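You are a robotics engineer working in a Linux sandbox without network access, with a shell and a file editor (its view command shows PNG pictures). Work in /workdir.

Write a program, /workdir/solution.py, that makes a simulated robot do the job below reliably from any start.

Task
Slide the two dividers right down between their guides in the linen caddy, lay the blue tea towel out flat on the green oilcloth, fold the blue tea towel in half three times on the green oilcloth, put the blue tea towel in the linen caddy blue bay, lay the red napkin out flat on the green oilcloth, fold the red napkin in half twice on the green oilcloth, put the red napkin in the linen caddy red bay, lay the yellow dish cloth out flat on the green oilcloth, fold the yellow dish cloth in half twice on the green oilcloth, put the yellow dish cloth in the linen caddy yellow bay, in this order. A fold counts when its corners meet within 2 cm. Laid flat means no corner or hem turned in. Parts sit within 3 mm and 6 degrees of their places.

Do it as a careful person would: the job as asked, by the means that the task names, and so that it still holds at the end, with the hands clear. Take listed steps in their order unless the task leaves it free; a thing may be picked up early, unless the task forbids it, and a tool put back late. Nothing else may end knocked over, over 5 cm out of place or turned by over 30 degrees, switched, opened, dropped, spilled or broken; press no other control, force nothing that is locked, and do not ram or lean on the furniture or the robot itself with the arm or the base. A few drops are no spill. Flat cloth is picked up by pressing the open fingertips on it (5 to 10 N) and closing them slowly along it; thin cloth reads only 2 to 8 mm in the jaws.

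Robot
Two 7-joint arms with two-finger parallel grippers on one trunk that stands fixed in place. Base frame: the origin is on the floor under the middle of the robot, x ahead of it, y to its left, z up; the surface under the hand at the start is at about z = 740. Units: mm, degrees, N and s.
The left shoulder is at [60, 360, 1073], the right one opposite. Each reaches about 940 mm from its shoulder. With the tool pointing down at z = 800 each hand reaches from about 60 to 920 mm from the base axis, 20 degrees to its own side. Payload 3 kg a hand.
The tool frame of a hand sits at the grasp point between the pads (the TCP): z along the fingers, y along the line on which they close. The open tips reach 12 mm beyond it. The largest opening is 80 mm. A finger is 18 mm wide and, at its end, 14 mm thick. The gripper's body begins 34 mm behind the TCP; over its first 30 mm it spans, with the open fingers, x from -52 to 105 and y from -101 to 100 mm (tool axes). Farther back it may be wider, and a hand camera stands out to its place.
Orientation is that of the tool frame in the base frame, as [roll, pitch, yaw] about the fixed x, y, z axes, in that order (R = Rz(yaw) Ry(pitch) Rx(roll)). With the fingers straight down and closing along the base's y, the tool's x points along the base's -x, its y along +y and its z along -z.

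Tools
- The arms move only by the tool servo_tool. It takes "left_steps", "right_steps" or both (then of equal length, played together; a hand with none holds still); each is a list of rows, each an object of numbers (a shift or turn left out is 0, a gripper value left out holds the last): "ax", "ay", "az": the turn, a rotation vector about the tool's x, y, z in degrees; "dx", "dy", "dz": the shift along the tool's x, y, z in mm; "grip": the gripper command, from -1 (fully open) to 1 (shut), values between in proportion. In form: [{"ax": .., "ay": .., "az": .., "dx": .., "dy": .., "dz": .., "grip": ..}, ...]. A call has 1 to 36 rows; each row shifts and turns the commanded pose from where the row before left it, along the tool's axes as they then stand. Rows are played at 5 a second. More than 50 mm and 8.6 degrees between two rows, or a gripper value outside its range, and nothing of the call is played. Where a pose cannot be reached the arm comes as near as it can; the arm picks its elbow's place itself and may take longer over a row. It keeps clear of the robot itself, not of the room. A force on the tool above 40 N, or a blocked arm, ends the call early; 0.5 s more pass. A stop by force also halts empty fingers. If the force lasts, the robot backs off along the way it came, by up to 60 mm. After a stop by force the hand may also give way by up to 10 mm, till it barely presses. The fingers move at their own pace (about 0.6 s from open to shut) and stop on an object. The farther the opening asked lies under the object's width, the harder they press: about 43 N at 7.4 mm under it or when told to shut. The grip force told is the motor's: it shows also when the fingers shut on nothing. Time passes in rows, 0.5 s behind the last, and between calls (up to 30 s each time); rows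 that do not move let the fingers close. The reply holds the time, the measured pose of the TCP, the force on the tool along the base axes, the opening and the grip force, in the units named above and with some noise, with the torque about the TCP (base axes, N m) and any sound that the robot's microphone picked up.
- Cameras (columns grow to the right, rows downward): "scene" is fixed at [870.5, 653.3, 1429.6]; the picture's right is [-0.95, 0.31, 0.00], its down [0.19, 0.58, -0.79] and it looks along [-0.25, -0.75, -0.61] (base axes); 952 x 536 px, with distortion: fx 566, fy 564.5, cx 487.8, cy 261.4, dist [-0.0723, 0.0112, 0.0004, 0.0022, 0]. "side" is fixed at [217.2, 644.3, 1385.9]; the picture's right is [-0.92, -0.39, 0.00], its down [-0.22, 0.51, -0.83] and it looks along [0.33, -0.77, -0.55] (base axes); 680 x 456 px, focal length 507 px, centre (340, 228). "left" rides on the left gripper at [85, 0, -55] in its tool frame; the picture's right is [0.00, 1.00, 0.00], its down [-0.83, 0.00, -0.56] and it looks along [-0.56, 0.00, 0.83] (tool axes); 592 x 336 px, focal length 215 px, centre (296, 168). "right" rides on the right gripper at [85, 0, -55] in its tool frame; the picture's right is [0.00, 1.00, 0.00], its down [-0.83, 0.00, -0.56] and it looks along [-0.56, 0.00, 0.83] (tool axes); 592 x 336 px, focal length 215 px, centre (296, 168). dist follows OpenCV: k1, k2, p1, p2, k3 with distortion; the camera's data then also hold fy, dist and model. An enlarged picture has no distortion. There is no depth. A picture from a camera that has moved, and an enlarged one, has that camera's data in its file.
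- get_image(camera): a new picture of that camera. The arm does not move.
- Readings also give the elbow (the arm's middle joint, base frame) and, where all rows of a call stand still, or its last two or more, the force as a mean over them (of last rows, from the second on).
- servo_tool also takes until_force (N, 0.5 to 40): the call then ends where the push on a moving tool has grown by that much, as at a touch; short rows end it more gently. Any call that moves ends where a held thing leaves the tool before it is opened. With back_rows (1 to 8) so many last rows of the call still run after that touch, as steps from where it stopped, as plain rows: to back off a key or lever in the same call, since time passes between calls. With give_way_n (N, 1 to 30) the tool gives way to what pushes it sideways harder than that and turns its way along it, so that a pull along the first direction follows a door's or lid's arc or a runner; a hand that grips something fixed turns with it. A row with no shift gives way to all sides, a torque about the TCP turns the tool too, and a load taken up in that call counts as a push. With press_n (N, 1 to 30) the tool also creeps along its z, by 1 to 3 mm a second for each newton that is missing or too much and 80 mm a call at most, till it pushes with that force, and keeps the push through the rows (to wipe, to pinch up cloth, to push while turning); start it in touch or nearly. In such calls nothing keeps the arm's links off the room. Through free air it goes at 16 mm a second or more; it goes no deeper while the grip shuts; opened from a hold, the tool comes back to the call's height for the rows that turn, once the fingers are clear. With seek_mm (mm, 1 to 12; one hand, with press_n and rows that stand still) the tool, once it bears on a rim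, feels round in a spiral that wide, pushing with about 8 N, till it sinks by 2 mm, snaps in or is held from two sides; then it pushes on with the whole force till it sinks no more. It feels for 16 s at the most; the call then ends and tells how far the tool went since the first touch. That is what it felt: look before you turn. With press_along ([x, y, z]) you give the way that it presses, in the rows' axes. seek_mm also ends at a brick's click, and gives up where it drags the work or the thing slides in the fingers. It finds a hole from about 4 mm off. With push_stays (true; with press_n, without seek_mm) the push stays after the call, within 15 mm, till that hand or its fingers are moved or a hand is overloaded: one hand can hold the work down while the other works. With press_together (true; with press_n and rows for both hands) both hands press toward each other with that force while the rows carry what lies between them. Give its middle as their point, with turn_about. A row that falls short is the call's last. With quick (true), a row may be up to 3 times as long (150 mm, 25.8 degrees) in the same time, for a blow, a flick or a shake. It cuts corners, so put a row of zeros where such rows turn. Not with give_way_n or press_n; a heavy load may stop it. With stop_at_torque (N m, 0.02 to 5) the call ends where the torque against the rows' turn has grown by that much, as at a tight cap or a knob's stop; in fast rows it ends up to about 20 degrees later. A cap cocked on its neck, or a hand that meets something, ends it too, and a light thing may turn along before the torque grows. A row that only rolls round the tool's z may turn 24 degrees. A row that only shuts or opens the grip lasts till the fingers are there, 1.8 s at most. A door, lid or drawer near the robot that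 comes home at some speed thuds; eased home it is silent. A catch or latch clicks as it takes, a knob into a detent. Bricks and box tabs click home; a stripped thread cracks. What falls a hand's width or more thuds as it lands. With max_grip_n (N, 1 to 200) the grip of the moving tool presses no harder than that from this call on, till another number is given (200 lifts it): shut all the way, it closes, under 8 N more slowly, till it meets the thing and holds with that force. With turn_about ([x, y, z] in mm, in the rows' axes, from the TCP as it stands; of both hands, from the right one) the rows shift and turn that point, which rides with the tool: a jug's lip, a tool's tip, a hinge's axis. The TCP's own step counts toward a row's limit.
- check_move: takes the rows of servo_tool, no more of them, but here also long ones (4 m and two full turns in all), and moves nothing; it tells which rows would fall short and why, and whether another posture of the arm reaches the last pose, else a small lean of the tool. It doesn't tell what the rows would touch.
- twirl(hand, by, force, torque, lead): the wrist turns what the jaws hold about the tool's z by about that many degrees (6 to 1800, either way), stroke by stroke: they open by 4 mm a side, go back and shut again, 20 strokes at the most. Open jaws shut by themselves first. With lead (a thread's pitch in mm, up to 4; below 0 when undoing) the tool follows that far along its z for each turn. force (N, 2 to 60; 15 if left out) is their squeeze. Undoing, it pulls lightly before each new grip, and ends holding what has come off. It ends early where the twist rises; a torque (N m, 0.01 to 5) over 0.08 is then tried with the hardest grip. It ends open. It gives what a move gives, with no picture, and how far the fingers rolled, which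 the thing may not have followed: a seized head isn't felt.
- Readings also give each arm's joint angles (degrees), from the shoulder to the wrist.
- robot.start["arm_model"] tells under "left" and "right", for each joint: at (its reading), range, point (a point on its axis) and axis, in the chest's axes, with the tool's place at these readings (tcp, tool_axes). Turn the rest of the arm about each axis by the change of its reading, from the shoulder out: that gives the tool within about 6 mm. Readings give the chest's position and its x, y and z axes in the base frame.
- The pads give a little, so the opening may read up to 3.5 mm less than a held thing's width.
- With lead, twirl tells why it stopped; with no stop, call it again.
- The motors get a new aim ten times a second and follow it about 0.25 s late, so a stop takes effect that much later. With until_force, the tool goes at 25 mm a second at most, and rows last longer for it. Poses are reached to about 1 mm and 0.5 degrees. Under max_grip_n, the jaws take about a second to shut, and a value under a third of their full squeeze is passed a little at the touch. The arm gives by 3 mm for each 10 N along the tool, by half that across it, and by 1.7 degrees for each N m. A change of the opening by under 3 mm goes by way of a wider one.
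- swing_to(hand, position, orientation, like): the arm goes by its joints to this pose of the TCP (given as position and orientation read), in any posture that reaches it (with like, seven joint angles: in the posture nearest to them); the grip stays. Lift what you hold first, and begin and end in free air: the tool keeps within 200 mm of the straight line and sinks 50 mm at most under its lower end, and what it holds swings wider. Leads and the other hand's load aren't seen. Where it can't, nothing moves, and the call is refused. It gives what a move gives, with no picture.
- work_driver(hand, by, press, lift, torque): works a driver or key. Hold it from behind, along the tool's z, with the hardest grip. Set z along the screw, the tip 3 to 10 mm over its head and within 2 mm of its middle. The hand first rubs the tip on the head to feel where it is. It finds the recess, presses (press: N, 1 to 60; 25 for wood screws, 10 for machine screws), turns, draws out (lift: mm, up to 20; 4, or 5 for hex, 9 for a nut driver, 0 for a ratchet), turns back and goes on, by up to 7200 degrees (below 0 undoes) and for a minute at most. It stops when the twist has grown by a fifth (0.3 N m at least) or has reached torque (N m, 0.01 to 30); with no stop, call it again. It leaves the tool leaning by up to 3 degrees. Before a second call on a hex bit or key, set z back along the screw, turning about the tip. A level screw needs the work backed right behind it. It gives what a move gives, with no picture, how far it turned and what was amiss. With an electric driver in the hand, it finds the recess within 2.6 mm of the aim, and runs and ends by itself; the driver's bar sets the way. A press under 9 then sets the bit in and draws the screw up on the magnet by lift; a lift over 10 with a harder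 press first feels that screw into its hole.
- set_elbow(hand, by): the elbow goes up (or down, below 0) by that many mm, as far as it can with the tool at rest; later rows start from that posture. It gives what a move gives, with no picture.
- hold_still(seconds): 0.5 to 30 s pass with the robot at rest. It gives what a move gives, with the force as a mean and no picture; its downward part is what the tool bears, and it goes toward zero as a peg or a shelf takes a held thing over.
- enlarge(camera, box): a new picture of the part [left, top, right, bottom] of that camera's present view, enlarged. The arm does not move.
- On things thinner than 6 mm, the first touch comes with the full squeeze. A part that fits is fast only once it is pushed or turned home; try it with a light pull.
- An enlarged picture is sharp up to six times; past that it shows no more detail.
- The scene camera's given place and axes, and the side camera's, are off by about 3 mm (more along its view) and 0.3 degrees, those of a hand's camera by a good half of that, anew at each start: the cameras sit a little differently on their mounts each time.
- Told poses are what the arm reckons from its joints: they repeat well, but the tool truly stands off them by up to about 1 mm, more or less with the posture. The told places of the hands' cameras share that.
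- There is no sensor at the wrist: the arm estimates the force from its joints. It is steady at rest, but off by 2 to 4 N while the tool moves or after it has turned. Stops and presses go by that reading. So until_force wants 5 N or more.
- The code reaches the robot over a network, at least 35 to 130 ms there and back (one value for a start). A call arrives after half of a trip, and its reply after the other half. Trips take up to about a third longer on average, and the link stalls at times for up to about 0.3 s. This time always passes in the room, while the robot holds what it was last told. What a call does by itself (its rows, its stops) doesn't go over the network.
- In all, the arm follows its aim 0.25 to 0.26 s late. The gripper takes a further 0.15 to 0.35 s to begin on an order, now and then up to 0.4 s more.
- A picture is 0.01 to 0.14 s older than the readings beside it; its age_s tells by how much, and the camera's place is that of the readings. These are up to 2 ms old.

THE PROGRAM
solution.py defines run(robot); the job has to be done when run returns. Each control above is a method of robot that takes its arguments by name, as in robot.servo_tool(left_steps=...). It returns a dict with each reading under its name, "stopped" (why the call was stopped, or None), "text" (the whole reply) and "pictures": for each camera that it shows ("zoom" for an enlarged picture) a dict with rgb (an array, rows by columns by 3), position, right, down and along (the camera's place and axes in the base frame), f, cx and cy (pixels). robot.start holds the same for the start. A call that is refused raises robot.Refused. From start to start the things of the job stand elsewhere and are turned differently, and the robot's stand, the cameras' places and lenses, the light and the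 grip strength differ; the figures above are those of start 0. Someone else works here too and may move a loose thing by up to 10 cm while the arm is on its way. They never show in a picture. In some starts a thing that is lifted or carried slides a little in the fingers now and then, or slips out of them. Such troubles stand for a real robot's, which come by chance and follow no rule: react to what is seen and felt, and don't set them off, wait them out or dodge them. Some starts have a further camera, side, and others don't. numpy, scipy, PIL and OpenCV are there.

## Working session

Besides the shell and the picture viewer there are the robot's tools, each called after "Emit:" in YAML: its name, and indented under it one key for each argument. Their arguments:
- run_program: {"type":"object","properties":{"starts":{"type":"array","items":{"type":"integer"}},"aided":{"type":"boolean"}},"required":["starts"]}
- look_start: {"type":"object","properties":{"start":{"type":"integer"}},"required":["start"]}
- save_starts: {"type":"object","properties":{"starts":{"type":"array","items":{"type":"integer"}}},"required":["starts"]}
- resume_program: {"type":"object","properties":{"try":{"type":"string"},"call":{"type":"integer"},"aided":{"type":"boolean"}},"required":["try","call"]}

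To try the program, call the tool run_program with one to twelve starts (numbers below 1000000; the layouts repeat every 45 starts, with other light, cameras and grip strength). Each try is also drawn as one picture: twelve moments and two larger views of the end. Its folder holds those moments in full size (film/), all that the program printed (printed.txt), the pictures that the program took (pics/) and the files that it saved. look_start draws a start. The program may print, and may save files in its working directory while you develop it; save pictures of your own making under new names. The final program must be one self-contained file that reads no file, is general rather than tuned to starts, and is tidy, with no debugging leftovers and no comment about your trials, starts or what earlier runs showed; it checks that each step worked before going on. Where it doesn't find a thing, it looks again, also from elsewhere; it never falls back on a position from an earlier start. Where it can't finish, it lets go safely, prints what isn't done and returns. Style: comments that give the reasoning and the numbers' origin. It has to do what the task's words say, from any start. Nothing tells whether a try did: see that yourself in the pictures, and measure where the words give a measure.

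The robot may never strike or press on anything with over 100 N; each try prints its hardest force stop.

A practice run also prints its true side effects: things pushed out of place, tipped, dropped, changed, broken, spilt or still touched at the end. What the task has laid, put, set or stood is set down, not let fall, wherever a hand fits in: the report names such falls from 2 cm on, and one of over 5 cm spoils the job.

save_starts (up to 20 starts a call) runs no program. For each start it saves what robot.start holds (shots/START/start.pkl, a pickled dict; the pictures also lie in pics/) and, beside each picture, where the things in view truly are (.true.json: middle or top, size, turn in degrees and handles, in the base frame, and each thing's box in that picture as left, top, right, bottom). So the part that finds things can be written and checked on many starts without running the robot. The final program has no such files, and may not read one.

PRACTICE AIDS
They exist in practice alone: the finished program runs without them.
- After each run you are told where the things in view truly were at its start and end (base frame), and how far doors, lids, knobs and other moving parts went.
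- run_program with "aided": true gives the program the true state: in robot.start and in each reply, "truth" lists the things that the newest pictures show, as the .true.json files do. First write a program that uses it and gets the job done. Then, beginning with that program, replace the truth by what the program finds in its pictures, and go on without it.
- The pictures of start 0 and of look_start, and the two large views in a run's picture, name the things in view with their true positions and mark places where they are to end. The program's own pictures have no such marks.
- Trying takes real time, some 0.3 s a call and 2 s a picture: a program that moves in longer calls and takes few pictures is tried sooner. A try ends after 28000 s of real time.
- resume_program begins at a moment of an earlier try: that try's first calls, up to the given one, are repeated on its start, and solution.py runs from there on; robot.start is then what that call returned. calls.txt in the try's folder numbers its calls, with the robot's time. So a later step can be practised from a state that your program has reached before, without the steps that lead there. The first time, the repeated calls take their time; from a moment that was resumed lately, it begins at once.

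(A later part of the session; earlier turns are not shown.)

```bash
cd /workdir && for s in 1 4 9; do echo "== $s"; cut -c1-170 runs/047_start$s/log.txt | head -70; done
```

```text
== 1
[3 t=1 r=2] oil [520.  -41.5] [198. 234.] {'left': array([-0.2, -0.4], dtype=float32), 'right': array([-0.2, -0.3], dtype=float32)} edge -215.0
[6 t=5 r=5] bay blue [ 426. -394.] 0.0 136.0 173.0 1.0
[6 t=5 r=5] bay yellow [ 587.5 -396. ] 0.0 153.0 169.0 0.98
[6 t=5 r=6] bay red [ 766. -394.] 0.0 170.0 171.0 0.98
[6 t=5 r=6] slots [(array([ -17.5, -353.5]), 90.0), (array([ 152.5, -353.5]), 90.0)] -250.3
[10 t=9 r=11] plate 1.0 [ 788.9 -105.5   77.5]
[10 t=9 r=11] plate 0.86 [741.4 -92.6  77.2]
[10 t=9 r=11] pull [-0.  0.]
[12 t=11 r=14] plate 0.9 [ 790.4 -103.8   76.5]
[20 t=20 r=26] aim 1 [[60.0, -0.05], [32.0, -0.03], [78.77, -0.05]] w6.00 bare18.13 [[671.05, -452.5], [670.88, -382.5], [672.5, -479.73]]
[22 t=21 r=28] aim -1 [[60.0, -0.36], [32.0, -0.36], [79.08, -0.36]] w6.05 bare18.17 [[671.12, -452.5], [670.97, -382.5], [672.5, -480.11]]
[23 t=22 r=30]  off [0.31, 0.1, -0.2] 0.28 [-0.1 -0. ]
[24 t=23 r=32]  off [0.31, 0.1, 0.3] -0.22 [-0.1  0. ]
[25 t=24 r=33]  off [0.31, 0.1, -0.2] 0.28 [-0.1 -0. ]
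[27 t=28 r=39]  down [ 0.2 -0.3 -0.9] -0.11571509458849505 5.7
[31 t=32 r=44] plate 0.49 [ 691.8 -387.9   85.5]
[31 t=32 r=44] filled []
[34 t=36 r=49] elbow right [20.8, 23.7, 2.4, 91.2, -1.3, 65.3, 24.3]
[35 t=36 r=49] plate 0.84 [742.4 -93.5  76.8]
[37 t=37 r=51] plate 0.83 [741.3 -93.5  77.2]
[39 t=39 r=54] plate 0.86 [741.3 -95.7  77.8]
[41 t=40 r=56] plate 0.95 [742.3 -95.1  76.7]
[45 t=45 r=60] elbow right [50.9, 18.8, 3.0, 98.8, -1.0, 62.4, 54.1]
[46 t=45 r=62] FIT the dividers were not found
[49 t=48 r=66] plate 0.86 [742.  -92.5  76.7]
[51 t=50 r=69] plate 0.84 [741.1 -94.9  77.2]
[53 t=52 r=71] plate 0.86 [739.3 -96.5  77.4]
[53 t=52 r=71] plate 0.48 [ 716.7 -484.1    2.4]
[55 t=54 r=73] plate 0.94 [742.5 -96.8  76.4]
[59 t=57 r=78] FIT the dividers were not found
[62 t=61 r=81] plate 0.84 [742.1 -93.3  76.5]
[64 t=62 r=83] plate 0.83 [740.4 -95.2  77.4]
[66 t=63 r=85] plate 0.84 [739.9 -94.8  76.9]
[66 t=63 r=85] plate 0.58 [ 727.4 -468.3   -9.2]
[66 t=63 r=85] pull [-0. -0.]
[68 t=65 r=87] plate 0.9 [741.4 -95.4  76.3]
[76 t=75 r=100] NOEDGE 11.271817996016695 6.299999999999999 7
[76 t=75 r=100] FIT an edge is not where it was expected
[79 t=78 r=105] bay blue [ 426.7 -394.2] 0.0 135.0 173.0 1.0
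[79 t=78 r=105] bay yellow [ 586.7 -395.7] 0.0 153.0 170.0 0.73
[79 t=78 r=105] bay red [ 771.2 -393.7] 0.0 162.0 172.0 0.98
[85 t=86 r=116] aim 1 [[60.0, 0.1], [32.0, 0.17], [74.9, 0.1]] w7.68 bare28.21 [[676.08, -452.17], [675.9, -382.17], [676.79, -480.07]]
[85 t=86 r=116] FIT the divider or the caddy has shifted
[88 t=89 r=122] bay blue [ 426.3 -395. ] 0.0 135.0 173.0 1.0
[88 t=89 r=122] bay yellow [ 586.3 -396. ] 0.0 153.0 171.0 0.67
[88 t=89 r=122] bay red [ 769.8 -394. ] 0.0 162.0 171.0 0.99
[94 t=97 r=134] aim 1 [[60.0, -0.02], [32.0, 0.03], [74.86, -0.42]] w7.78 bare28.44 [[676.6, -452.5], [676.36, -382.5], [676.08, -480.16]]
[94 t=97 r=134] FIT the divider or the caddy has shifted
[97 t=102 r=140] elbow right [23.1, 9.1, -15.3, 126.2, -26.5, 51.3, -64.1]
[98 t=102 r=141] bay blue [ 426.2 -394.5] 0.0 136.0 173.0 1.0
[98 t=102 r=141] bay yellow [ 586.7 -396. ] 0.0 153.0 170.0 0.66
[98 t=102 r=141] bay red [ 770.2 -393.5] 0.0 162.0 171.0 0.99
[104 t=110 r=153] aim 1 [[60.0, -0.07], [32.0, -0.09], [74.22, -0.15]] w7.75 bare28.37 [[676.53, -452.26], [676.3, -382.26], [676.41, -479.71]]
[104 t=110 r=153] FIT the divider or the caddy has shifted
[107 t=113 r=157] bay blue [ 426.7 -394.5] 0.39 135.8 173.1 0.99
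[107 t=113 r=158] bay yellow [ 586.8 -395.7] 0.0 153.0 170.0 0.65
[107 t=113 r=158] bay red [ 770.8 -393.7] 0.0 161.0 172.0 0.99
[113 t=121 r=170] aim 1 [[60.0, -0.2], [32.0, -0.25], [74.37, -0.36]] w7.82 bare27.95 [[676.74, -452.17], [676.39, -382.17], [677.04, -479.73]]
[113 t=121 r=170] FIT the divider or the caddy has shifted
[116 t=124 r=174] bay blue [ 426.3 -394.1] 0.0 135.0 173.0 1.0
[116 t=124 r=175] bay yellow [ 586.8 -395.6] 0.0 154.0 172.0 0.66
[116 t=124 r=175] bay red [ 770.8 -393.6] 0.0 162.0 172.0 0.99
[122 t=132 r=187] aim 1 [[60.0, -0.39], [32.0, -0.42], [74.04, -0.39]] w7.80 bare28.16 [[676.84, -452.12], [676.59, -382.12], [676.92, -479.66]]
[122 t=132 r=187] FIT the divider or the caddy has shifted
[125 t=136 r=192] elbow right [23.7, 9.1, -15.7, 125.9, -26.7, 51.9, -64.4]
[126 t=136 r=193] bay blue [ 399.6 -425.9] 0.0 188.0 237.0 0.56
[126 t=136 r=193] bay yellow [ 586.3 -397.1] 0.59 150.8 166.2 0.62
[126 t=136 r=193] bay red [ 769.6 -394.4] 0.0 160.0 170.0 0.98
[128 t=138 r=195] elbow right [23.6, 6.9, -15.6, 128.8, -27.1, 51.4, -63.5]
[129 t=138 r=196] bay blue [ 426.  -394.5] 0.0 136.0 174.0 0.99
== 4
[6 t=3 r=6] oil [ 523.  -138.5] [199.5 234. ] {'left': array([-0.3, -0.2], dtype=float32), 'right': array([-0.3, -0.2], dtype=float32)} edge -214.5
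[9 t=8 r=11] bay blue [ 427. -494.] 0.0 134.0 173.0 0.99
[9 t=8 r=11] bay yellow [ 588. -495.] 0.0 154.0 175.0 0.98
[9 t=8 r=11] bay red [ 767. -494.] 0.0 170.0 173.0 0.99
[9 t=8 r=11] slots [(array([ -20.5, -356. ]), 90.0), (array([ 150.5, -356. ]), 90.0)] -253.3
[13 t=12 r=15] plate 1.0 [ 791.2 -142.8  114.3]
[13 t=12 r=15] plate 0.89 [ 744.8 -162.1  113.9]
[13 t=12 r=15] pull [-0. -0.]
[15 t=14 r=17] plate 0.76 [ 789.7 -146.2  113.6]
[23 t=24 r=28] aim 1 [[60.0, 0.22], [32.0, 0.24], [75.52, 0.3]] w5.99 bare18.10 [[670.76, -552.0], [670.75, -482.0], [673.5, -580.74]]
[25 t=25 r=30] aim -1 [[60.0, -0.13], [32.0, -0.13], [74.88, -0.29]] w6.09 bare18.13 [[670.89, -552.0], [670.85, -482.0], [673.5, -580.58]]
[26 t=26 r=31]  off [0.12, -0.64, 0.2] 0.21 [0.1 0. ]
[27 t=27 r=32]  off [0.42, 0.26, 0.0] -0.29 [ 0.1 -0. ]
[28 t=28 r=33]  off [-0.88, 0.26, 0.3] -0.29 [ 0.1 -0. ]
[30 t=32 r=38]  down [ 0.1 -0.1 -0.4] 0.20495565948516514 5.5
[34 t=36 r=42] plate 0.5 [ 675.8 -502.2   97. ]
[34 t=36 r=42] filled []
[37 t=40 r=46] elbow right [17.4, 20.6, 1.2, 95.8, -0.5, 63.7, 19.5]
[38 t=40 r=47] plate 0.89 [ 747.4 -166.6  114. ]
[40 t=42 r=48] plate 0.91 [ 745.4 -166.2  113.5]
[42 t=43 r=50] plate 0.95 [ 746.1 -164.4  113.7]
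[44 t=45 r=53] plate 0.87 [ 745.9 -161.2  113.4]
[48 t=51 r=57] elbow right [44.0, 6.1, 3.7, 116.4, -0.4, 57.3, 47.8]
[49 t=51 r=58] FIT the dividers were not found
[52 t=54 r=61] plate 0.92 [ 747.1 -166.9  113.3]
[54 t=56 r=63] plate 0.89 [ 746.2 -165.3  113.7]
[56 t=60 r=67] elbow right [6.8, 9.0, -1.0, 112.5, 0.1, 58.6, 6.0]
[57 t=60 r=67] plate 0.95 [ 745.6 -162.9  113.9]
[59 t=62 r=70] plate 0.9 [ 745.9 -165.2  113.3]
[63 t=67 r=74] elbow right [46.0, 6.7, 1.8, 115.6, -0.5, 58.6, 47.8]
[64 t=67 r=75] FIT the dividers were not found
[67 t=71 r=79] plate 0.93 [ 747.4 -167.   114. ]
[69 t=73 r=80] plate 0.88 [ 744.7 -163.3  113.1]
[71 t=75 r=85] plate 0.96 [ 745.7 -162.6  113.8]
[73 t=77 r=87] plate 0.9 [ 747.  -166.2  113.2]
[77 t=81 r=92] FIT the dividers were not found
[80 t=86 r=95] plate 0.9 [ 746.9 -166.2  113.8]
[82 t=87 r=97] plate 0.91 [ 745.9 -165.   113.8]
[84 t=88 r=99] plate 0.95 [ 746.1 -163.5  113.6]
[84 t=88 r=99] plate 0.64 [ 752.5 -571.6   -7.4]
[84 t=88 r=99] FIT the dividers are out of reach
[87 t=92 r=102] plate 0.88 [ 745.9 -163.3  113.9]
[89 t=94 r=105] plate 0.92 [ 745.4 -163.6  113.6]
[91 t=97 r=107] plate 0.93 [ 745.8 -162.3  113.6]
[93 t=98 r=110] plate 0.88 [ 747.3 -167.1  113.2]
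[97 t=103 r=115] FIT the dividers were not found
[100 t=109 r=119] elbow right [0.7, 11.7, -1.4, 109.0, 0.2, 59.7, -0.6]
[101 t=109 r=120] plate 0.87 [ 746.4 -163.7  113.3]
[103 t=111 r=122] plate 0.91 [ 745.1 -160.2  113.5]
[105 t=112 r=124] plate 0.95 [ 745.1 -162.5  114.1]
[107 t=114 r=126] plate 0.91 [ 746.9 -163.5  113.4]
[111 t=120 r=130] elbow right [45.8, 6.3, 1.6, 116.0, -0.3, 58.2, 47.5]
[112 t=120 r=131] FIT the dividers were not found
[115 t=126 r=135] elbow right [-0.5, 11.6, 0.0, 109.0, 0.1, 59.2, -0.6]
[116 t=126 r=136] plate 0.86 [ 746.7 -165.   113.7]
[118 t=127 r=137] plate 0.9 [ 745.8 -163.   113.7]
[120 t=130 r=139] plate 0.95 [ 745.6 -162.   113.7]
[122 t=131 r=141] plate 0.92 [ 746.2 -166.8  113. ]
[126 t=138 r=145] elbow right [45.6, 6.0, 1.7, 116.4, -0.2, 57.7, 47.2]
[127 t=138 r=146] FIT the dividers were not found
[130 t=144 r=151] elbow right [-0.2, 11.3, -0.4, 109.1, 0.0, 59.7, -0.8]
[131 t=144 r=151] plate 0.87 [ 745.8 -165.5  113.4]
[133 t=145 r=153] plate 0.91 [ 746.9 -163.9  113.8]
[135 t=147 r=155] plate 0.94 [ 746.3 -164.1  113.7]
[137 t=148 r=156] plate 0.91 [ 745.5 -162.7  113.3]
[141 t=153 r=160] elbow right [42.3, 6.6, 5.3, 115.6, -0.9, 58.5, 47.9]
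[142 t=153 r=161] FIT the dividers were not found
[145 t=158 r=165] elbow right [-0.9, 11.3, -0.1, 109.1, 0.6, 59.6, -1.5]
[146 t=158 r=165] plate 0.87 [ 745.9 -162.4  113.3]
[148 t=159 r=168] plate 0.86 [ 747.1 -163.3  114.1]
== 9
[6 t=4 r=6] oil [469.8 -89. ] [201.8 235.5] {'left': array([-0.4, -0.2], dtype=float32), 'right': array([-0.2, -0.3], dtype=float32)} edge -209.75
[9 t=8 r=13] bay blue [ 375.2 -444.5] 0.0 135.0 172.0 0.99
[9 t=8 r=13] bay yellow [ 535.2 -446. ] 0.0 151.0 169.0 0.96
[9 t=8 r=13] bay red [ 712.2 -444.5] 0.0 169.0 170.0 0.98
[9 t=8 r=13] slots [(array([ -18.5, -356.2]), 90.0), (array([ 149.5, -356.2]), 90.0)] -253.29993896484376
[13 t=13 r=18] plate 0.99 [750.5 -75.9 103.1]
[13 t=13 r=18] plate 0.91 [701.  -85.  102.9]
[13 t=13 r=18] pull [-0. -0.]
[15 t=16 r=21] plate 0.72 [747.9 -77.4 103.7]
[23 t=27 r=35] aim 1 [[60.0, 0.6], [32.0, 0.58], [74.17, 0.68]] w5.70 bare17.89 [[619.12, -502.75], [619.21, -432.75], [619.25, -529.84]]
[25 t=28 r=39] aim -1 [[60.0, 0.71], [32.0, 0.6], [74.31, 0.63]] w5.66 bare17.97 [[619.42, -502.75], [619.5, -432.75], [619.25, -529.7]]
[26 t=30 r=41]  off [-0.43, -0.27, 0.1] -0.27 [-0.1 -0.1]
[27 t=31 r=42]  off [0.57, 0.23, 0.0] 0.23 [-0.1 -0.1]
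[28 t=31 r=43]  off [-0.43, 0.03, -0.6] 0.33 [0.4 0.2]
[30 t=35 r=50]  down [ 0.6  0.4 -0.1] -0.26839895180445694 5.4
[34 t=39 r=55] plate 0.51 [ 630.1 -455.    92. ]
[34 t=39 r=55] filled []
[37 t=44 r=60] elbow right [22.6, 18.7, 3.7, 98.7, -1.8, 63.2, 27.2]
[38 t=44 r=60] plate 0.94 [701.9 -86.2 103. ]
[40 t=46 r=62] plate 0.94 [702.5 -87.8 103.7]
[42 t=48 r=66] plate 0.95 [702.3 -87.1 103.4]
[42 t=48 r=66] plate 0.53 [ 804.6 -498.    92.9]
[44 t=50 r=69] plate 0.93 [701.4 -85.  102.3]
[48 t=56 r=75] elbow right [48.6, 7.4, 6.2, 114.5, -0.6, 58.3, 54.6]
[49 t=56 r=75] FIT the dividers were not found
[52 t=60 r=79] plate 0.91 [700.3 -83.7 102.5]
[54 t=62 r=81] plate 0.93 [700.9 -84.5 103. ]
[56 t=65 r=83] elbow right [27.0, 2.3, -15.5, 121.4, 0.7, 56.7, 11.1]
[57 t=65 r=85] plate 0.97 [701.8 -86.5 103.3]
[57 t=65 r=85] plate 0.53 [ 801.4 -398.7   90.4]
[59 t=67 r=87] plate 0.94 [700.7 -84.4 102.1]
[63 t=70 r=92] plate 0.47 [328.1 249.1  85.9]
[63 t=70 r=92] FIT the dividers were not found
[66 t=75 r=96] plate 0.91 [702.4 -85.4 102.5]
[68 t=77 r=99] plate 0.88 [701.8 -84.1 103.1]
[70 t=78 r=101] plate 0.95 [701.4 -86.3 103.1]
[70 t=78 r=101] plate 0.65 [ 799.6 -425.2   90. ]
[70 t=78 r=101] pull [-0. -0.]
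[72 t=81 r=104] plate 0.54 [ 799.3 -434.9   91.7]
[72 t=81 r=104] FIT the divider is no longer there
[75 t=86 r=108] elbow right [11.6, 13.1, -1.9, 107.2, 0.4, 59.7, 9.9]
[76 t=86 r=109] plate 0.89 [703.  -87.3 103.9]
[78 t=88 r=111] plate 0.94 [701.8 -86.7 103.3]
[80 t=89 r=113] plate 0.96 [702.2 -86.2 103.4]
[80 t=89 r=113] plate 0.68 [ 800.9 -429.2   92. ]
[80 t=89 r=113] pull [-0. -0.]
[82 t=92 r=116] plate 0.56 [ 800.1 -444.2   92.2]
[88 t=100 r=124] STOP servo_tool row 3 (right hand): the force on the tool passed its limit at 40 N  [497, 293, 1136] [9, -6, -1, 113, 3, 96, 7] [759, -463, 864] [-12, 40
[88 t=100 r=124] FIT stopped in row 3 (right hand): the force on the tool passed its limit at 40 N (the readings are from after the stop); the commanded pose is now the m
[90 t=103 r=127] STOP servo_tool row 3 (right hand): the force on the tool passed its limit at 40 N  [498, 293, 1135] [9, -6, -1, 113, 3, 95, 7] [634, -417, 955] [-3, 12,
[90 t=103 r=127] FIT stopped in row 3 (right hand): the force on the tool passed its limit at 40 N (the readings are from after the stop); the commanded pose is now the m
[93 t=107 r=132] plate 0.87 [702.3 -87.1 103.7]
[95 t=109 r=134] plate 0.93 [701.5 -87.4 103.6]
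[97 t=111 r=136] plate 0.96 [702.6 -86.5 103.4]
[99 t=113 r=138] plate 0.95 [702.1 -89.1 103.1]
[101 t=114 r=140] plate 0.46 [ 489.8 -338.1   93.1]
[103 t=119 r=143] elbow right [51.6, 7.3, 2.8, 114.7, -0.5, 58.5, 54.8]
[104 t=119 r=144] plate 0.46 [328.6 247.2  85.6]
[104 t=119 r=144] FIT the dividers were not found
[107 t=125 r=149] elbow right [12.1, 13.4, -2.5, 106.6, 0.7, 60.0, 9.2]
[108 t=125 r=150] plate 0.92 [703.  -87.  103.9]
[110 t=126 r=151] plate 0.92 [702.6 -85.  103.1]
[112 t=128 r=153] plate 0.95 [701.8 -86.1 103.1]
[114 t=130 r=156] plate 0.95 [701.9 -87.9 102.7]
[116 t=132 r=159] plate 0.47 [ 649.7 -336.    89.4]
[116 t=132 r=159] plate 0.53 [ 492.6 -343.6   89.5]
[118 t=137 r=162] elbow right [46.8, 7.1, 7.8, 115.1, -1.2, 58.2, 55.4]
[119 t=137 r=163] FIT the dividers were not found
[122 t=142 r=166] elbow right [11.8, 13.5, -2.2, 106.3, 0.5, 60.3, 9.4]
[123 t=142 r=167] plate 0.88 [701.2 -86.7 103.1]
```

```bash
cd /workdir && cat src/20_arms.py src/50_bench.py
```

```text
# ---------------------------------------------------------------------------------------------
# The arms: what they can reach, what they would touch, and how they are moved
# ---------------------------------------------------------------------------------------------

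SHOULDER = {"left": vec(60, 360, 1073), "right": vec(60, -360, 1073)}
# From robot.start["arm_model"]: the wrist's centre lies 207 mm behind the TCP and 88 mm off the
# tool's axis, and the elbow's range holds it between 201 and 719 mm from the shoulder.
WRIST_BACK, WRIST_OFF, FOLDED, STRETCHED = 207.0, 88.0, 220.0, 712.0
CAMERA_SEAT = vec(85, 0, -55)

# The hand as balls (x, y, z, radius in the tool frame) round the given outline of its body.
HAND_BALLS = np.array([[0, -68, -68, 38], [0, -24, -68, 38], [0, 24, -68, 38], [0, 68, -68, 38],
                       [82, 0, -60, 28], [45, 0, -85, 28], [-25, 0, -65, 31], [0, 0, -130, 56],
                       [-45, 40, -135, 42], [0, 0, -200, 58],
                       [0, 0, -255, 55], [0, 28, -12, 24], [0, -28, -12, 24]], float)
# The rim of the hand's underside, which begins 34 mm behind the TCP.
HAND_RIM = np.array([[x, y, -34] for x in (-32, 0, 32) for y in (-101, -50, 50, 101)]
                    + [[105, 22, -34], [105, -22, -34], [68, 0, -34], [-52, 0, -34]], float)


def outward(hand, spot):
    return unit((spot[:2] - SHOULDER[hand][:2]))


def wrist_of(hand, stance):
    """Where the wrist's centre comes when it is swung toward the shoulder, as the arm holds it."""
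    axis = stance.axes[:, 2]
    back = stance.spot - WRIST_BACK * axis
    home = SHOULDER[hand] - back
    return back + WRIST_OFF * unit(home - (home @ axis) * axis)


def span_of(hand, stance):
    return dist(wrist_of(hand, stance), SHOULDER[hand])


def roll_of(hand, stance):
    """The last joint's angle, roughly: 0 with the camera on the shoulder's side of the hand."""
    return SIDE[hand] * (stance.yaw - heading(outward(hand, stance.spot - WRIST_BACK * stance.axes[:, 2])))


def reaches(hand, stance, spare=0.0):
    """The last joint turns from -209 to 119 degrees; a swung elbow uses up some of that."""
    return FOLDED < span_of(hand, stance) < STRETCHED - spare and -170.0 < roll_of(hand, stance) < 100.0


def eased_reach(hand, stance, most=30.0):
    """The same place with the fingers leaning outward or inward as far as the arm needs it;
    a degree of lean moves the wrist by 3.6 mm."""
    lean = 0.0
    for _ in range(4):
        span = span_of(hand, Stance(stance.spot, stance.yaw, stance.lean + lean * outward(hand, stance.spot)))
        lean = np.clip(lean + (span - np.clip(span, FOLDED + 25, STRETCHED - 12)) / 3.2, -most, most)
    return Stance(stance.spot, stance.yaw, stance.lean + lean * outward(hand, stance.spot))


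def balls_of(hand, stance):
    """Hand, wrist and forearm as balls in the base frame."""
    wrist = wrist_of(hand, stance)
    inward = unit(SHOULDER[hand] - wrist)
    across = at(unit(-left_of(inward)), 0)
    forearm = unit(inward + 0.45 * UP)
    centres = [wrist, wrist + 75 * across, wrist - 30 * across, wrist + 100 * forearm + 55 * across,
               wrist + 100 * forearm, wrist + 200 * forearm]
    return np.vstack([stance.carry(HAND_BALLS[:, :3]), centres]), np.r_[HAND_BALLS[:, 3], 60, 52, 55, 45, 50, 62]


def room_between(stances):
    """The gap between the two arms."""
    (a, ra), (b, rb) = (balls_of(hand, stances[hand]) for hand in HANDS)
    return float((np.linalg.norm(a[:, None] - b[None], axis=2) - ra[:, None] - rb[None]).min())


class Arms:
    """Turns stances in the base frame into the rows of servo_tool and keeps the newest readings."""

    ROW = 0.2                               # seconds that a row lasts

    def __init__(self, robot):
        self.robot = robot
        self.state = robot.start

    def call(self, tool, **arguments):
        try:
            reply = getattr(self.robot, tool)(**arguments)
        except self.robot.Refused as refusal:
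            raise Trouble(f"{tool} was refused: {refusal}") from refusal
        if "left_position" in reply:
            self.state = reply
        dbg_call(self, tool, reply)                                                         #DBG
        return reply

    def stance(self, hand):
        spot = vec(*self.state[hand + "_position"])
        axes = Rotation.from_euler("xyz", self.state[hand + "_orientation"], degrees=True).as_matrix()
        lean = unit(axes[:2, 2]) * math.degrees(math.acos(min(1.0, -axes[2, 2])))
        yaw = heading(-tilt(lean).T @ axes[:, 0])
        by_joint = heading(outward(hand, spot)) + SIDE[hand] * self.state[hand + "_joint angles"][6]
        return Stance(spot, wrap(yaw, by_joint), lean)

    def stances(self, hands=HANDS):
        return {hand: self.stance(hand) for hand in hands}

    def gap(self, hand):
        return self.state[hand + "_finger_gap"]

    def force(self, hand):
        return vec(*self.state[hand + "_ft_force"])

    def play(self, tracks, gaps=None, **options):
        """Plays one stance a row for each hand; `gaps` holds one opening, or one for each row,
        for all hands or by hand. Returns why the call was stopped, or None."""
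        count = len(next(iter(tracks.values())))
        gaps = gaps if isinstance(gaps, dict) else dict.fromkeys(tracks, gaps)
        last = self.stances(tracks)
        for first in range(0, count, 36):
            steps, quick = {}, False
            for hand, track in tracks.items():
                rows = steps[hand + "_steps"] = []
                for index in range(first, min(count, first + 36)):
                    back = last[hand].axes.T
                    shift = back @ (track[index].spot - last[hand].spot)
                    turn = Rotation.from_matrix(back @ track[index].axes).as_rotvec(degrees=True)
                    quick |= bool(np.linalg.norm(shift) > 49.5 or np.linalg.norm(turn) > 8.5)
                    rows.append(dict(zip(("dx", "dy", "dz", "ax", "ay", "az"), map(float, np.r_[shift, turn]))))
                    if gaps[hand] is not None:
                        rows[-1]["grip"] = float(1.0 - np.broadcast_to(gaps[hand], count)[index] / 40.0)
                    last[hand] = track[index]
            reply = self.call("servo_tool", **steps, **options, **({"quick": True} if quick else {}))
            if reply["stopped"]:
                return reply["stopped"]
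        return None

    def follow(self, tracks, gaps=None, **options):
        """As play, but refuses a way that brings the arms together, and minds a stop."""
        now = self.stances()
        room = min(room_between(now) - 2.0, 2.0)
        for stances in zip(*tracks.values()):
            if room_between({**now, **dict(zip(tracks, stances))}) < room:
                raise Trouble("the arms would meet")
        stopped = self.play(tracks, gaps, **options)
        if stopped:
            raise Trouble(stopped)
        if any(dist(self.stance(hand).spot, track[-1].spot) > 15 for hand, track in tracks.items()):
            say('SHORT', {h: (t[-1].spot, t[-1].yaw, t[-1].lean, self.stance(h).spot, self.state[h + '_joint angles']) for h, t in tracks.items()})   #DBG
            raise Trouble("an arm fell short")

    def route(self, legs):
        """Straight lines from the present stances; a leg is ({hand: stance}, speed)."""
        last = self.stances({hand for goal, _ in legs for hand in goal})
        tracks = {hand: [] for hand in last}
        for goal, speed in legs:
            goal = {**last, **goal}
            seconds = max(max(dist(goal[hand].spot, last[hand].spot) / speed,
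                              last[hand].angle_to(goal[hand]) / 75.0) for hand in last)
            count = max(1, math.ceil(seconds / self.ROW))
            for hand in last:
                tracks[hand] += [last[hand].blend(goal[hand], (row + 1) / count) for row in range(count)]
            last = goal
        return tracks

    def move(self, *goals, speed=500.0, gap=None):
        self.follow(self.route([(goal, speed) for goal in goals]), gap)

    def trace(self, curve, seconds, gaps=None):
        """Follows curve(0..1), which gives {hand: stance}, starting and ending gently."""
        now = self.stances()
        for count in range(max(2, round(seconds / self.ROW)), 60):
            stations = [curve(eased((row + 1) / count)) for row in range(count)]
            if all(dist(a[hand].spot, b[hand].spot) < 120 and a[hand].angle_to(b[hand]) < 17
                   for a, b in zip([now] + stations, stations) for hand in b):
                break
        self.follow({hand: [station[hand] for station in stations] for hand in stations[0]}, gaps)

    def glide(self, goal, seconds):
        """A straight, gentle move, for hands that carry something."""
        start = self.stances(goal)
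        self.trace(lambda share: {hand: start[hand].blend(goal[hand], share) for hand in goal}, seconds)

    def grip(self, hands, gaps, **options):
        """Works the jaws, one row for each opening, with the hands standing still."""
        return self.play({hand: [self.stance(hand)] * len(gaps) for hand in hands}, gaps, **options)

    def raise_elbow(self, hand):
        """Turns of the hand swing the elbow aside bit by bit, toward the wall or the other arm.
        With the third and fifth joints at zero it stands on top again."""
        joints = list(self.state[hand + "_joint angles"])
        if abs(joints[2]) > 14:
            stance = self.stance(hand)
            joints[0], joints[2], joints[4] = -SIDE[hand] * heading(outward(hand, stance.spot)), 0.0, 0.0
            self.call("swing_to", hand=hand, position=list(map(float, stance.spot)), like=joints,
                      orientation=self.state[hand + "_orientation"])
            say('elbow', hand, self.state[hand + '_joint angles'])                           #DBG


# ---------------------------------------------------------------------------------------------
# The table: where the oilcloth and the cloths are, and where the hands may go
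# ---------------------------------------------------------------------------------------------

# Sizes as the cloths measure in a picture when they lie flat.
Cloth = namedtuple("Cloth", "name colour length width folds")
CLOTHS = (Cloth("blue tea towel", "blue", 414.0, 294.0, 3),
          Cloth("red napkin", "red", 291.0, 291.0, 2),
          Cloth("yellow dish cloth", "yellow", 255.0, 255.0, 2))

# A bay by its painted floor: the middle, the direction of the caddy's length, and its size that way.
Bay = namedtuple("Bay", "centre way length")
PAINT_HALF, STRIP, RIM = 86.2, 18.0, 15.0   # half a paint's width; bare wood between paints and round them
# Where an upright divider stands, or is to stand; it runs along `yaw`.
Plate = namedtuple("Plate", "xy yaw")


def green(tints):
    """Only the oilcloth has less red and less blue than green, in any light."""
    return (tints[..., 0] < -0.08) & (tints[..., 1] < -0.05)


def dyed(tints, on_green):
    """Which cloth each cell shows, by its tint against the oilcloth's. Wood reads about
    (0.42, 0), so on the bare table red and yellow have to stand out further."""
    red, blue = np.moveaxis(tints, -1, 0)
    return {"blue": (blue > 0.18) & (red < 0.36),
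            "red": (red > np.where(on_green, 0.45, 0.7)) & (blue > -0.05),
            "yellow": (red > 0.2) & (red < 0.62) & (blue < np.where(on_green, 0.05, -0.15))}


def painted(tints):
    """Which bay's floor each cell shows. The caddy's wood reads about (0.55, -0.3), and the yellow
    paint (0.45, -0.58)."""
    red, blue = np.moveaxis(tints, -1, 0)
    return {**dyed(tints, False), "yellow": (red > 0.25) & (blue < -0.87 * red)}


class Sight:
    """One cloth as it lies: its outline, and how far each place is from the other things."""

    def __init__(self, grid, mask, blocked):
        self.grid, self.mask = grid, mask
        self.area = float(mask.sum()) * grid.cell ** 2
        self.ring = evenly(grid.outline(mask))
        self.vertices = vertices_of(self.ring)
        self.clearance = ndimage.distance_transform_edt(~blocked) * grid.cell

    def room(self, points):
        return self.grid.read(self.clearance, np.atleast_2d(points)).min()


class Bench:
    CRUISE = TOUCH + 100.0                  # the hand's underside clears everything on the table
    HIGH_EDGE = TABLE + 58.0                # the dividers stand 52 mm over the table

    def __init__(self, robot):
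        self.arms = Arms(robot)
        self.middle = self.half = None      # of the oilcloth
        self.table_edge = None              # the x at which the table begins
        self.bays = {}                      # by colour
        self.stand = None                   # the middle of the dividers' stand
        self.white = {}                     # the oilcloth's tint in each hand's camera

    def zoom(self, hand, points):
        """A picture from a hand's camera, enlarged to the part that holds these points, if any."""
        if points is None:
            return Picture(self.arms.call("get_image", camera=hand)["pictures"][hand])
        pixels = hand_camera(self.arms.stance(hand)).pixels(points)
        box = np.r_[np.clip(pixels.min(0), 0, (560, 316)), np.clip(pixels.max(0), (32, 20), (592, 336))]
        reply = self.arms.call("enlarge", camera=hand, box=[int(edge) for edge in box])
        return Picture(reply["pictures"]["zoom"])

    def find_oilcloth(self):
        """Looks from high over the middle of the arms' reach, then again from over what it found."""
        guesses = [vec(520, 0), vec(520, -180), vec(660, 0), vec(400, 0), vec(520, 180)]
        for _ in range(8):
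            guess = guesses.pop(0)
            self.arms.move({hand: eased_reach(hand, viewpoint(guess + (0, SIDE[hand] * 190), 490))
                            for hand in HANDS}, gap=80)
            grid = Grid(guess, (330, 460), 1.5)
            pictures = {hand: self.zoom(hand, grid.corners(TABLE)) for hand in HANDS}
            tints, mask = {}, np.zeros(grid.shape, bool)
            for hand, picture in pictures.items():
                colours, seen = picture.sample(grid.points(TABLE))
                tints[hand] = tint(cv2.GaussianBlur(colours, (0, 0), 1.0))
                tints[hand][~seen] = 0.0
                mask |= green(tints[hand])
            mask = opened(mask, 3)
            if mask.sum() * grid.cell ** 2 > 4e4:
                low, high = np.percentile(grid.xy[mask & largest(mask)], (0.5, 99.5), axis=0)
                middle, half = (low + high) / 2, (high - low) / 2 + 1.5
                if abs(middle[0] - guess[0]) < 25 and abs(middle[1] - guess[1]) < 120:
                    self.middle, self.half = middle, half
                    self.white = {hand: np.median(t[mask & green(t)], axis=0) for hand, t in tints.items()}
                    # The table begins where the colour changes most in front of the oilcloth.
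                    front = Grid(middle - (half[0] + 22, 0), (16, 180))
                    profile = np.median(pictures["right"].sample(front.points(TABLE))[0], axis=1)
                    self.table_edge = front.xy[np.abs(np.gradient(profile, axis=0)).sum(1).argmax(), 0, 0]
                    return
                guesses.insert(0, middle)
            if not guesses:
                break
        raise Trouble("the oilcloth was not found")

    def find_bays(self, colours=("blue", "yellow", "red")):
        """Finds empty bays by their paint, from above. A divider in the hand may cut a paint in two."""
        beside = self.middle - (0, self.half[1] + 120)
        guesses = [beside + shift for shift in ((60, 0), (60, 70), (-40, 0), (170, 0))]
        if self.bays:
            guesses.insert(0, np.mean([self.bays[colour].centre for colour in colours], axis=0))
        for _ in range(8):
            guess = guesses.pop(0)
            self.arms.move({"right": eased_reach("right", viewpoint(guess, 300, 90))})
            self.arms.raise_elbow("right")
            grid = Grid(guess, (340, 150))
            picture = self.zoom("right", grid.corners(FLOOR))
            snap('k', picture.rgb)                                                          #DBG
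            samples, seen = picture.sample(grid.points(FLOOR))
            masks = painted(tint(cv2.GaussianBlur(samples, (0, 0), 1.0)) - self.white["right"])
            seen &= (np.abs(grid.xy - self.middle) > self.half).any(-1) & (grid.xy[..., 0] > self.table_edge)
            found, sound = {}, 0
            for colour in colours:
                mask = opened(masks[colour] & seen, 8)
                mask &= largest(closed(mask, 30 if self.arms.gap("right") < 20 else 1))
                if mask.sum() > 3000:
                    centre, size, angle = cv2.minAreaRect(grid.xy[mask].astype(np.float32))
                    way = toward(wrap(angle, 0, 90))
                    length, width = (np.ptp(grid.xy[mask] @ axis) for axis in (way, left_of(way)))
                    found[colour] = Bay(vec(*centre), way, length)
                    sound += abs(width - 2 * PAINT_HALF) < 12 and mask.sum() > 0.6 * length * width
                    say('bay', colour, vec(*centre), round(heading(way), 2), round(length, 1), round(width, 1), round(mask.sum() / length / width, 2))   #DBG
            if found:
                middle = np.mean([bay.centre for bay in found.values()], axis=0)
                if sound == len(colours) and dist(middle, guess) < 50:
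                    if len(colours) == 1:
                        shift = middle - self.bays[colours[0]].centre
                        self.bays = each(self.bays, lambda bay: bay._replace(centre=bay.centre + shift))
                    self.bays.update(found)
                    return
                if dist(middle, guess) > 20:
                    guesses.insert(0, middle)
            if not guesses:
                break
        raise Trouble("the caddy was not found")

    def slots(self):
        """The dividers' places, between the bays, the nearer one first."""
        bays = sorted(self.bays.values(), key=lambda bay: bay.centre[0])
        way = unit(bays[-1].centre - bays[0].centre)
        return [Plate((a.centre + b.centre + way * (a.length - b.length) / 2) / 2, heading(way) + 90)
                for a, b in zip(bays, bays[1:])]

    def in_caddy(self, xy, margin=0.0):
        inside = False
        for bay in self.bays.values():
            offsets = np.abs((xy - bay.centre) @ np.array([bay.way, left_of(bay.way)]).T)
            inside = inside | (offsets < vec(bay.length / 2, PAINT_HALF) + RIM + margin).all(-1)
        return inside

    @property
    def caddy_edge(self):
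        """The y at which the caddy begins."""
        return max(bay.centre[1] + abs(bay.way[1]) * bay.length / 2 for bay in self.bays.values()) + PAINT_HALF + RIM + 1

    def lookout(self, hand):
        """Where a hand waits, with all of the oilcloth in its camera's view."""
        return eased_reach(hand, viewpoint(self.middle + (0, SIDE[hand] * 190), 450))

    def aside(self, hand):
        """Where a hand leaves the whole oilcloth to the other; the right one has a wall beside it."""
        return viewpoint(self.middle + (-30, 380 if hand == "left" else -320), 480)

    def withdraw(self):
        """Both hands rise, open and go to their lookouts; if they hinder each other, they part first."""
        for attempt in range(4):
            now = self.arms.stances()
            apart = unit(now["left"].xy - now["right"].xy) * 25.0 * attempt
            legs = [{hand: eased_reach(hand, stance.moved(SIDE[hand] * apart).level(max(stance.spot[2], self.CRUISE)))
                     for hand, stance in now.items()}]
            goal = {hand: self.lookout(hand) for hand in HANDS}
            if attempt:
                legs += [{hand: goal[hand]} for hand in (HANDS if attempt % 2 else HANDS[::-1])]
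            if all(dist(now[hand].spot, goal[hand].spot) < 5 and self.arms.gap(hand) > 75 for hand in HANDS):
                break
            try:
                tracks = self.arms.route([(leg, 550.0) for leg in legs + [goal]])
                low = [any(track[row].spot[2] < self.CRUISE - 1 for track in tracks.values())
                       for row in range(len(tracks["left"]))]
                self.arms.follow(tracks, np.where(low, max(map(self.arms.gap, HANDS)), 80).clip(0, 80))
                break
            except Trouble as trouble:
                say('WITHDRAW', trouble)                                                    #DBG
                if attempt == 3:
                    raise trouble
        for hand in HANDS:
            self.arms.raise_elbow(hand)

    def see(self, cloth, hands=HANDS, centre=None, height=TABLE + 2.0):
        """The cloth as these hands' cameras see it from where they are, or None. What stands up
        from the table is seen displaced, each camera its own way; only what all see is kept."""
        grid = Grid(self.middle if centre is None else centre, (250, 290))
        offset = grid.xy - self.middle
        on_green = (np.abs(offset) < self.half - 3).all(-1)
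        # The table ends 15 mm before the oilcloth; the stand's corners lie 67 mm from its middle.
        barred = (grid.xy[..., 1] < self.caddy_edge) | (offset[..., 0] < -self.half[0] - 22)
        near_stand = np.linalg.norm(grid.xy - self.stand, axis=-1) < 67
        mine, others = ~barred, np.zeros(grid.shape, bool)
        plans = []                                                                          #DBG
        for hand in hands:
            colours, seen = self.zoom(hand, grid.corners(TABLE)).sample(grid.points(height))
            plans.append(colours.clip(0, 255).astype(np.uint8))                             #DBG
            masks = dyed(tint(cv2.GaussianBlur(colours, (0, 0), 0.8)) - self.white[hand], on_green & ~near_stand)
            mine &= closed(opened(masks.pop(cloth.colour) & seen & ~barred, 1), 2)
            for mask in masks.values():
                others |= opened(mask & seen, 3)
        mine = largest(mine)
        if mine.sum() < 0.06 * cloth.length * cloth.width:
            return None
        sight = Sight(grid, mine, barred | near_stand | (others & ~grown(mine, 6)))
        dbg_sight(self, cloth, sight, plans)                                                #DBG
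        return sight

    def look(self, cloth):
        self.withdraw()
        return self.see(cloth)

    def floor_under(self, points):
        """How low the body of a hand may come at these points."""
        over_caddy = (points[:, 1] < self.caddy_edge + 8) & (points[:, 0] > self.table_edge + 20)
        return np.where(over_caddy, self.HIGH_EDGE, TABLE + 18)

    def fits(self, hand, stance):
        """In reach, with the hand's body clear of the table and of the caddy."""
        rim = stance.carry(HAND_RIM)
        return reaches(hand, stance) and (rim[:, 2] > self.floor_under(rim)).all()
```

```bash
cd /workdir && grep -h -E "aim|down|FIT" runs/047_start*/log.txt | grep -E "down|aim 1" | grep -v "bare28" | cut -c1-130 | awk '{$1="";$2="";$3="";print}' | head -40; grep -h "plate" runs/047_start*/log.txt | awk '{print $5}' | sort -n | uniq -c | tr '\n' ' '; cat src/30_vision.py | sed -n 1,128p
```

```text
   aim 1 [[60.0, 0.36], [32.0, 0.4], [80.27, 0.52]] w6.07 bare18.20 [[720.32, -502.76], [720.16, -432.76], [722.08, -5
   down [ 1. -0.4 0.3] 0.060250171843421185 5.5
   aim 1 [[60.0, 0.81], [32.0, 0.82], [78.01, 0.73]] w6.08 bare18.21 [[552.05, -503.01], [551.85, -433.01], [551.63, -
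   down [-0.2 0.2 -0.2] -0.02826916883964259 5.5
   aim 1 [[60.0, -0.05], [32.0, -0.03], [78.77, -0.05]] w6.00 bare18.13 [[671.05, -452.5], [670.88, -382.5], [672.5, -
   down [ 0.2 -0.3 -0.9] -0.11571509458849505 5.7
   aim 1 [[60.0, -0.2], [32.0, -0.25], [74.37, -0.36]] w7.82 bare27.95 [[676.74, -452.17], [676.39, -382.17], [677.
   aim 1 [[60.0, -0.35], [32.0, -0.31], [79.91, -0.43]] w5.99 bare18.32 [[720.99, -453.77], [720.98, -383.77], [724.25
   down [ 0.5 -0.9 0.4] -0.08759497512305359 5.8
   aim 1 [[60.0, -0.03], [32.0, -0.03], [75.81, -0.11]] w6.13 bare18.32 [[671.27, -500.76], [671.19, -430.76], [672.63
   down [0. 0.3 0.8] -0.21613968973871067 5.5
   aim 1 [[60.0, 1.0], [32.0, 0.99], [79.46, 0.68]] w5.71 bare17.96 [[619.51, -502.5], [619.52, -432.5], [620.5, -529.
   down [0.5 0.3 0.1] 0.0702457975144739 5.3
   aim 1 [[60.0, 1.21], [32.0, 1.18], [75.79, 1.29]] w6.03 bare18.03 [[719.01, -455.49], [719.1, -385.49], [721.12, -4
   down [ 0.5 -0.2 -0.6] 0.031348302413434226 5.6
   aim 1 [[60.0, 1.01], [32.0, 0.95], [76.78, 0.85]] w5.88 bare18.11 [[551.48, -455.25], [551.56, -385.25], [549.62, -
   down [ 0.5 -0.7 15.2] 0.08006909663359352 5.4
   aim 1 [[60.0, 0.89], [32.0, 0.85], [76.96, 0.73]] w5.89 bare18.13 [[551.37, -455.99], [551.4, -385.99], [550.25, -
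   down [ 0.1 -0.3 0.2] -0.12088484484043249 5.6
   aim 1 [[60.0, -0.25], [32.0, -0.33], [78.58, -0.57]] w5.92 bare18.15 [[670.57, -555.32], [670.74, -485.32], [673.57
   down [-0.2 -0.4 -1.3] -0.40239248227366886 5.6
   aim 1 [[60.0, 1.46], [32.0, 1.46], [76.39, 1.46]] w5.83 bare18.11 [[618.9, -502.74], [618.79, -432.74], [619.5, -52
   down [ 0.4 -0.5 0.4] -0.1242848469849065 5.5
   aim 1 [[60.0, 1.22], [32.0, 1.24], [75.03, 1.39]] w5.91 bare22.07 [[621.19, -502.74], [621.35, -432.74], [619.5,
   aim 1 [[60.0, -0.37], [32.0, -0.33], [79.19, -0.45]] w5.97 bare18.03 [[670.8, -453.99], [670.74, -383.99], [671.13,
   down [ 0.6 0.2 -0.5] 0.07823965402499766 5.5
   aim 1 [[60.0, 1.55], [32.0, 1.58], [76.75, 1.63]] w5.76 bare17.93 [[668.45, -552.27], [668.27, -482.27], [669.88, -
   down [0.7 0.3 0.1] -0.049801642046389816 5.6
   aim 1 [[60.0, 0.22], [32.0, 0.24], [75.52, 0.3]] w5.99 bare18.10 [[670.76, -552.0], [670.75, -482.0], [673.5, -580.
   down [ 0.1 -0.1 -0.4] 0.20495565948516514 5.5
   aim 1 [[60.0, 0.6], [32.0, 0.58], [74.17, 0.68]] w5.70 bare17.89 [[619.12, -502.75], [619.21, -432.75], [619.25, -5
   down [ 0.6 0.4 -0.1] -0.26839895180445694 5.4
     10 0.45      13 0.46      13 0.47      15 0.48      11 0.49       2 0.5       5 0.51       2 0.52       3 0.53       8 0.54       5 0.56       2 0.57       2 0.58       2 0.59       1 0.6       3 0.61       1 0.62       1 0.63       3 0.64       1 0.65       5 0.66       3 0.67       6 0.68       3 0.69       6 0.7       5 0.71       7 0.72      15 0.73       6 0.74       6 0.75      10 0.76       7 0.77       4 0.78       9 0.79       4 0.8      12 0.81      14 0.82      13 0.83      13 0.84       4 0.85      19 0.86      22 0.87      12 0.88      23 0.89      11 0.9      17 0.91      12 0.92      20 0.93      26 0.94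      23 0.95      18 0.96      12 0.97       2 0.98       5 0.99       8 1.0 
# ---------------------------------------------------------------------------------------------
# Pictures, and plans of the table made from them
# ---------------------------------------------------------------------------------------------

BLACK = np.float32([24, 22, 28])            # the cameras' raised black level, taken off before ratios


class Picture:
    """One picture with its camera; maps between pixels and the base frame."""

    def __init__(self, data, on_hand=True):
        self.rgb = data.get("rgb")
        self.position = np.asarray(data["position"], float)
        self.axes = np.array([data["right"], data["down"], data["along"]], float)
        self.focal = vec(data["f"], data.get("fy", data["f"]))
        self.centre = vec(data["cx"], data["cy"])
        self.distortion = data.get("dist")
        self.on_hand = on_hand

    def slopes(self, points):
        local = (np.asarray(points) - self.position) @ self.axes.T
        return local[..., :2] / np.maximum(local[..., 2:], 1e-3)

    def pixels(self, points):
        slopes = self.slopes(points)
        if self.distortion is not None:
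            k1, k2, p1, p2, k3 = self.distortion
            x, y = np.moveaxis(np.clip(slopes, -1.5, 1.5), -1, 0)
            r = x * x + y * y
            gain = 1 + r * (k1 + r * (k2 + r * k3))
            slopes = np.stack([x * gain + 2 * p1 * x * y + p2 * (r + 2 * x * x),
                               y * gain + 2 * p2 * x * y + p1 * (r + 2 * y * y)], -1)
        return slopes * self.focal + self.centre

    def on_level(self, pixels, z):
        """The places at that height which these pixels of an undistorted picture show."""
        rays = np.c_[(pixels - self.centre) / self.focal, np.ones(len(pixels))] @ self.axes
        return self.position[:2] + rays[:, :2] * (z - self.position[2]) / np.minimum(rays[:, 2:], -0.05)

    def sample(self, points):
        """The colours at a 2-D array of points, and which of them are in view."""
        spots = np.clip(self.pixels(points) - 0.5, -1e4, 1e4).astype(np.float32)
        height, width = self.rgb.shape[:2]
        seen = (spots >= 1).all(-1) & (spots <= (width - 2, height - 2)).all(-1)
        if self.on_hand:
            # The open fingers stand in the lower part of a hand's picture, on both sides.
            across, below = np.moveaxis(self.slopes(points), -1, 0)
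            seen &= (below < 0.25) | (np.abs(across) < 0.33)
        colours = cv2.remap(self.rgb.astype(np.float32), spots, None, cv2.INTER_LINEAR,
                            borderMode=cv2.BORDER_REPLICATE)
        return colours, seen


def hand_camera(stance):
    """The camera of a hand that stands so, by its given seat, without a picture."""
    right, down, along = np.array([[0, 1, 0], [-0.829, 0, -0.559], [-0.559, 0, 0.829]]) @ stance.axes.T
    return Picture(dict(position=stance.carry(CAMERA_SEAT), right=right, down=down, along=along,
                        f=215.0, cx=296.0, cy=168.0))


def viewpoint(xy, height, yaw=0.0, pitch=23.0):
    """The stance that puts a hand's camera so high over a place. At a pitch of 23 degrees the
    picture's part that is free of the fingers reaches equally far ahead and behind."""
    stance = Stance(at(xy, TABLE + height), yaw, -pitch * toward(yaw))
    return stance.moved(-stance.axes @ CAMERA_SEAT)


class Grid:
    """A raster over the table: rows run along x, columns along y."""

    def __init__(self, centre, half, cell=1.0):
        self.cell = cell
        self.origin = np.asarray(centre[:2], float) - half
        self.shape = tuple(int(round(2 * h / cell)) + 1 for h in half)
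        self.xy = self.origin + cell * np.moveaxis(np.indices(self.shape), 0, -1)

    def points(self, z):
        return np.dstack([self.xy, np.full(self.shape, float(z))])

    def corners(self, z):
        return self.points(z)[[0, 0, -1, -1], [0, -1, -1, 0]]

    def cells(self, xy):
        return (np.asarray(xy) - self.origin) / self.cell

    def read(self, raster, xy):
        index = np.moveaxis(self.cells(xy), -1, 0)
        return ndimage.map_coordinates(raster, index.reshape(2, -1), order=1, mode="nearest",
                                       output=float).reshape(index.shape[1:])

    def outline(self, mask):
        """The longest outer contour of a mask, anticlockwise seen from above."""
        contours, _ = cv2.findContours(mask.astype(np.uint8), cv2.RETR_EXTERNAL, cv2.CHAIN_APPROX_NONE)
        ring = self.origin + self.cell * max(contours, key=cv2.contourArea)[:, 0, ::-1]
        return ring if cv2.contourArea(ring.astype(np.float32), True) > 0 else ring[::-1]


def tint(colours):
    """log(red / green) and log(blue / green): these hold under shadow and exposure."""
    logs = np.log(np.maximum(colours - BLACK, 4.0))
    return logs[..., [0, 2]] - logs[..., 1:2]


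def disc(radius):
    return cv2.getStructuringElement(cv2.MORPH_ELLIPSE, (2 * radius + 1, 2 * radius + 1))


def opened(mask, radius):
    return cv2.morphologyEx(mask.astype(np.uint8), cv2.MORPH_OPEN, disc(radius)) > 0


def closed(mask, radius):
    return cv2.morphologyEx(mask.astype(np.uint8), cv2.MORPH_CLOSE, disc(radius)) > 0


def grown(mask, radius):
    return cv2.dilate(mask.astype(np.uint8), disc(radius)) > 0


def largest(mask):
    """The largest connected part of a mask, with its holes filled."""
    labels, count = ndimage.label(mask)
    if count == 0:
        return mask
    return ndimage.binary_fill_holes(labels == 1 + np.argmax(np.bincount(labels.ravel())[1:]))
```

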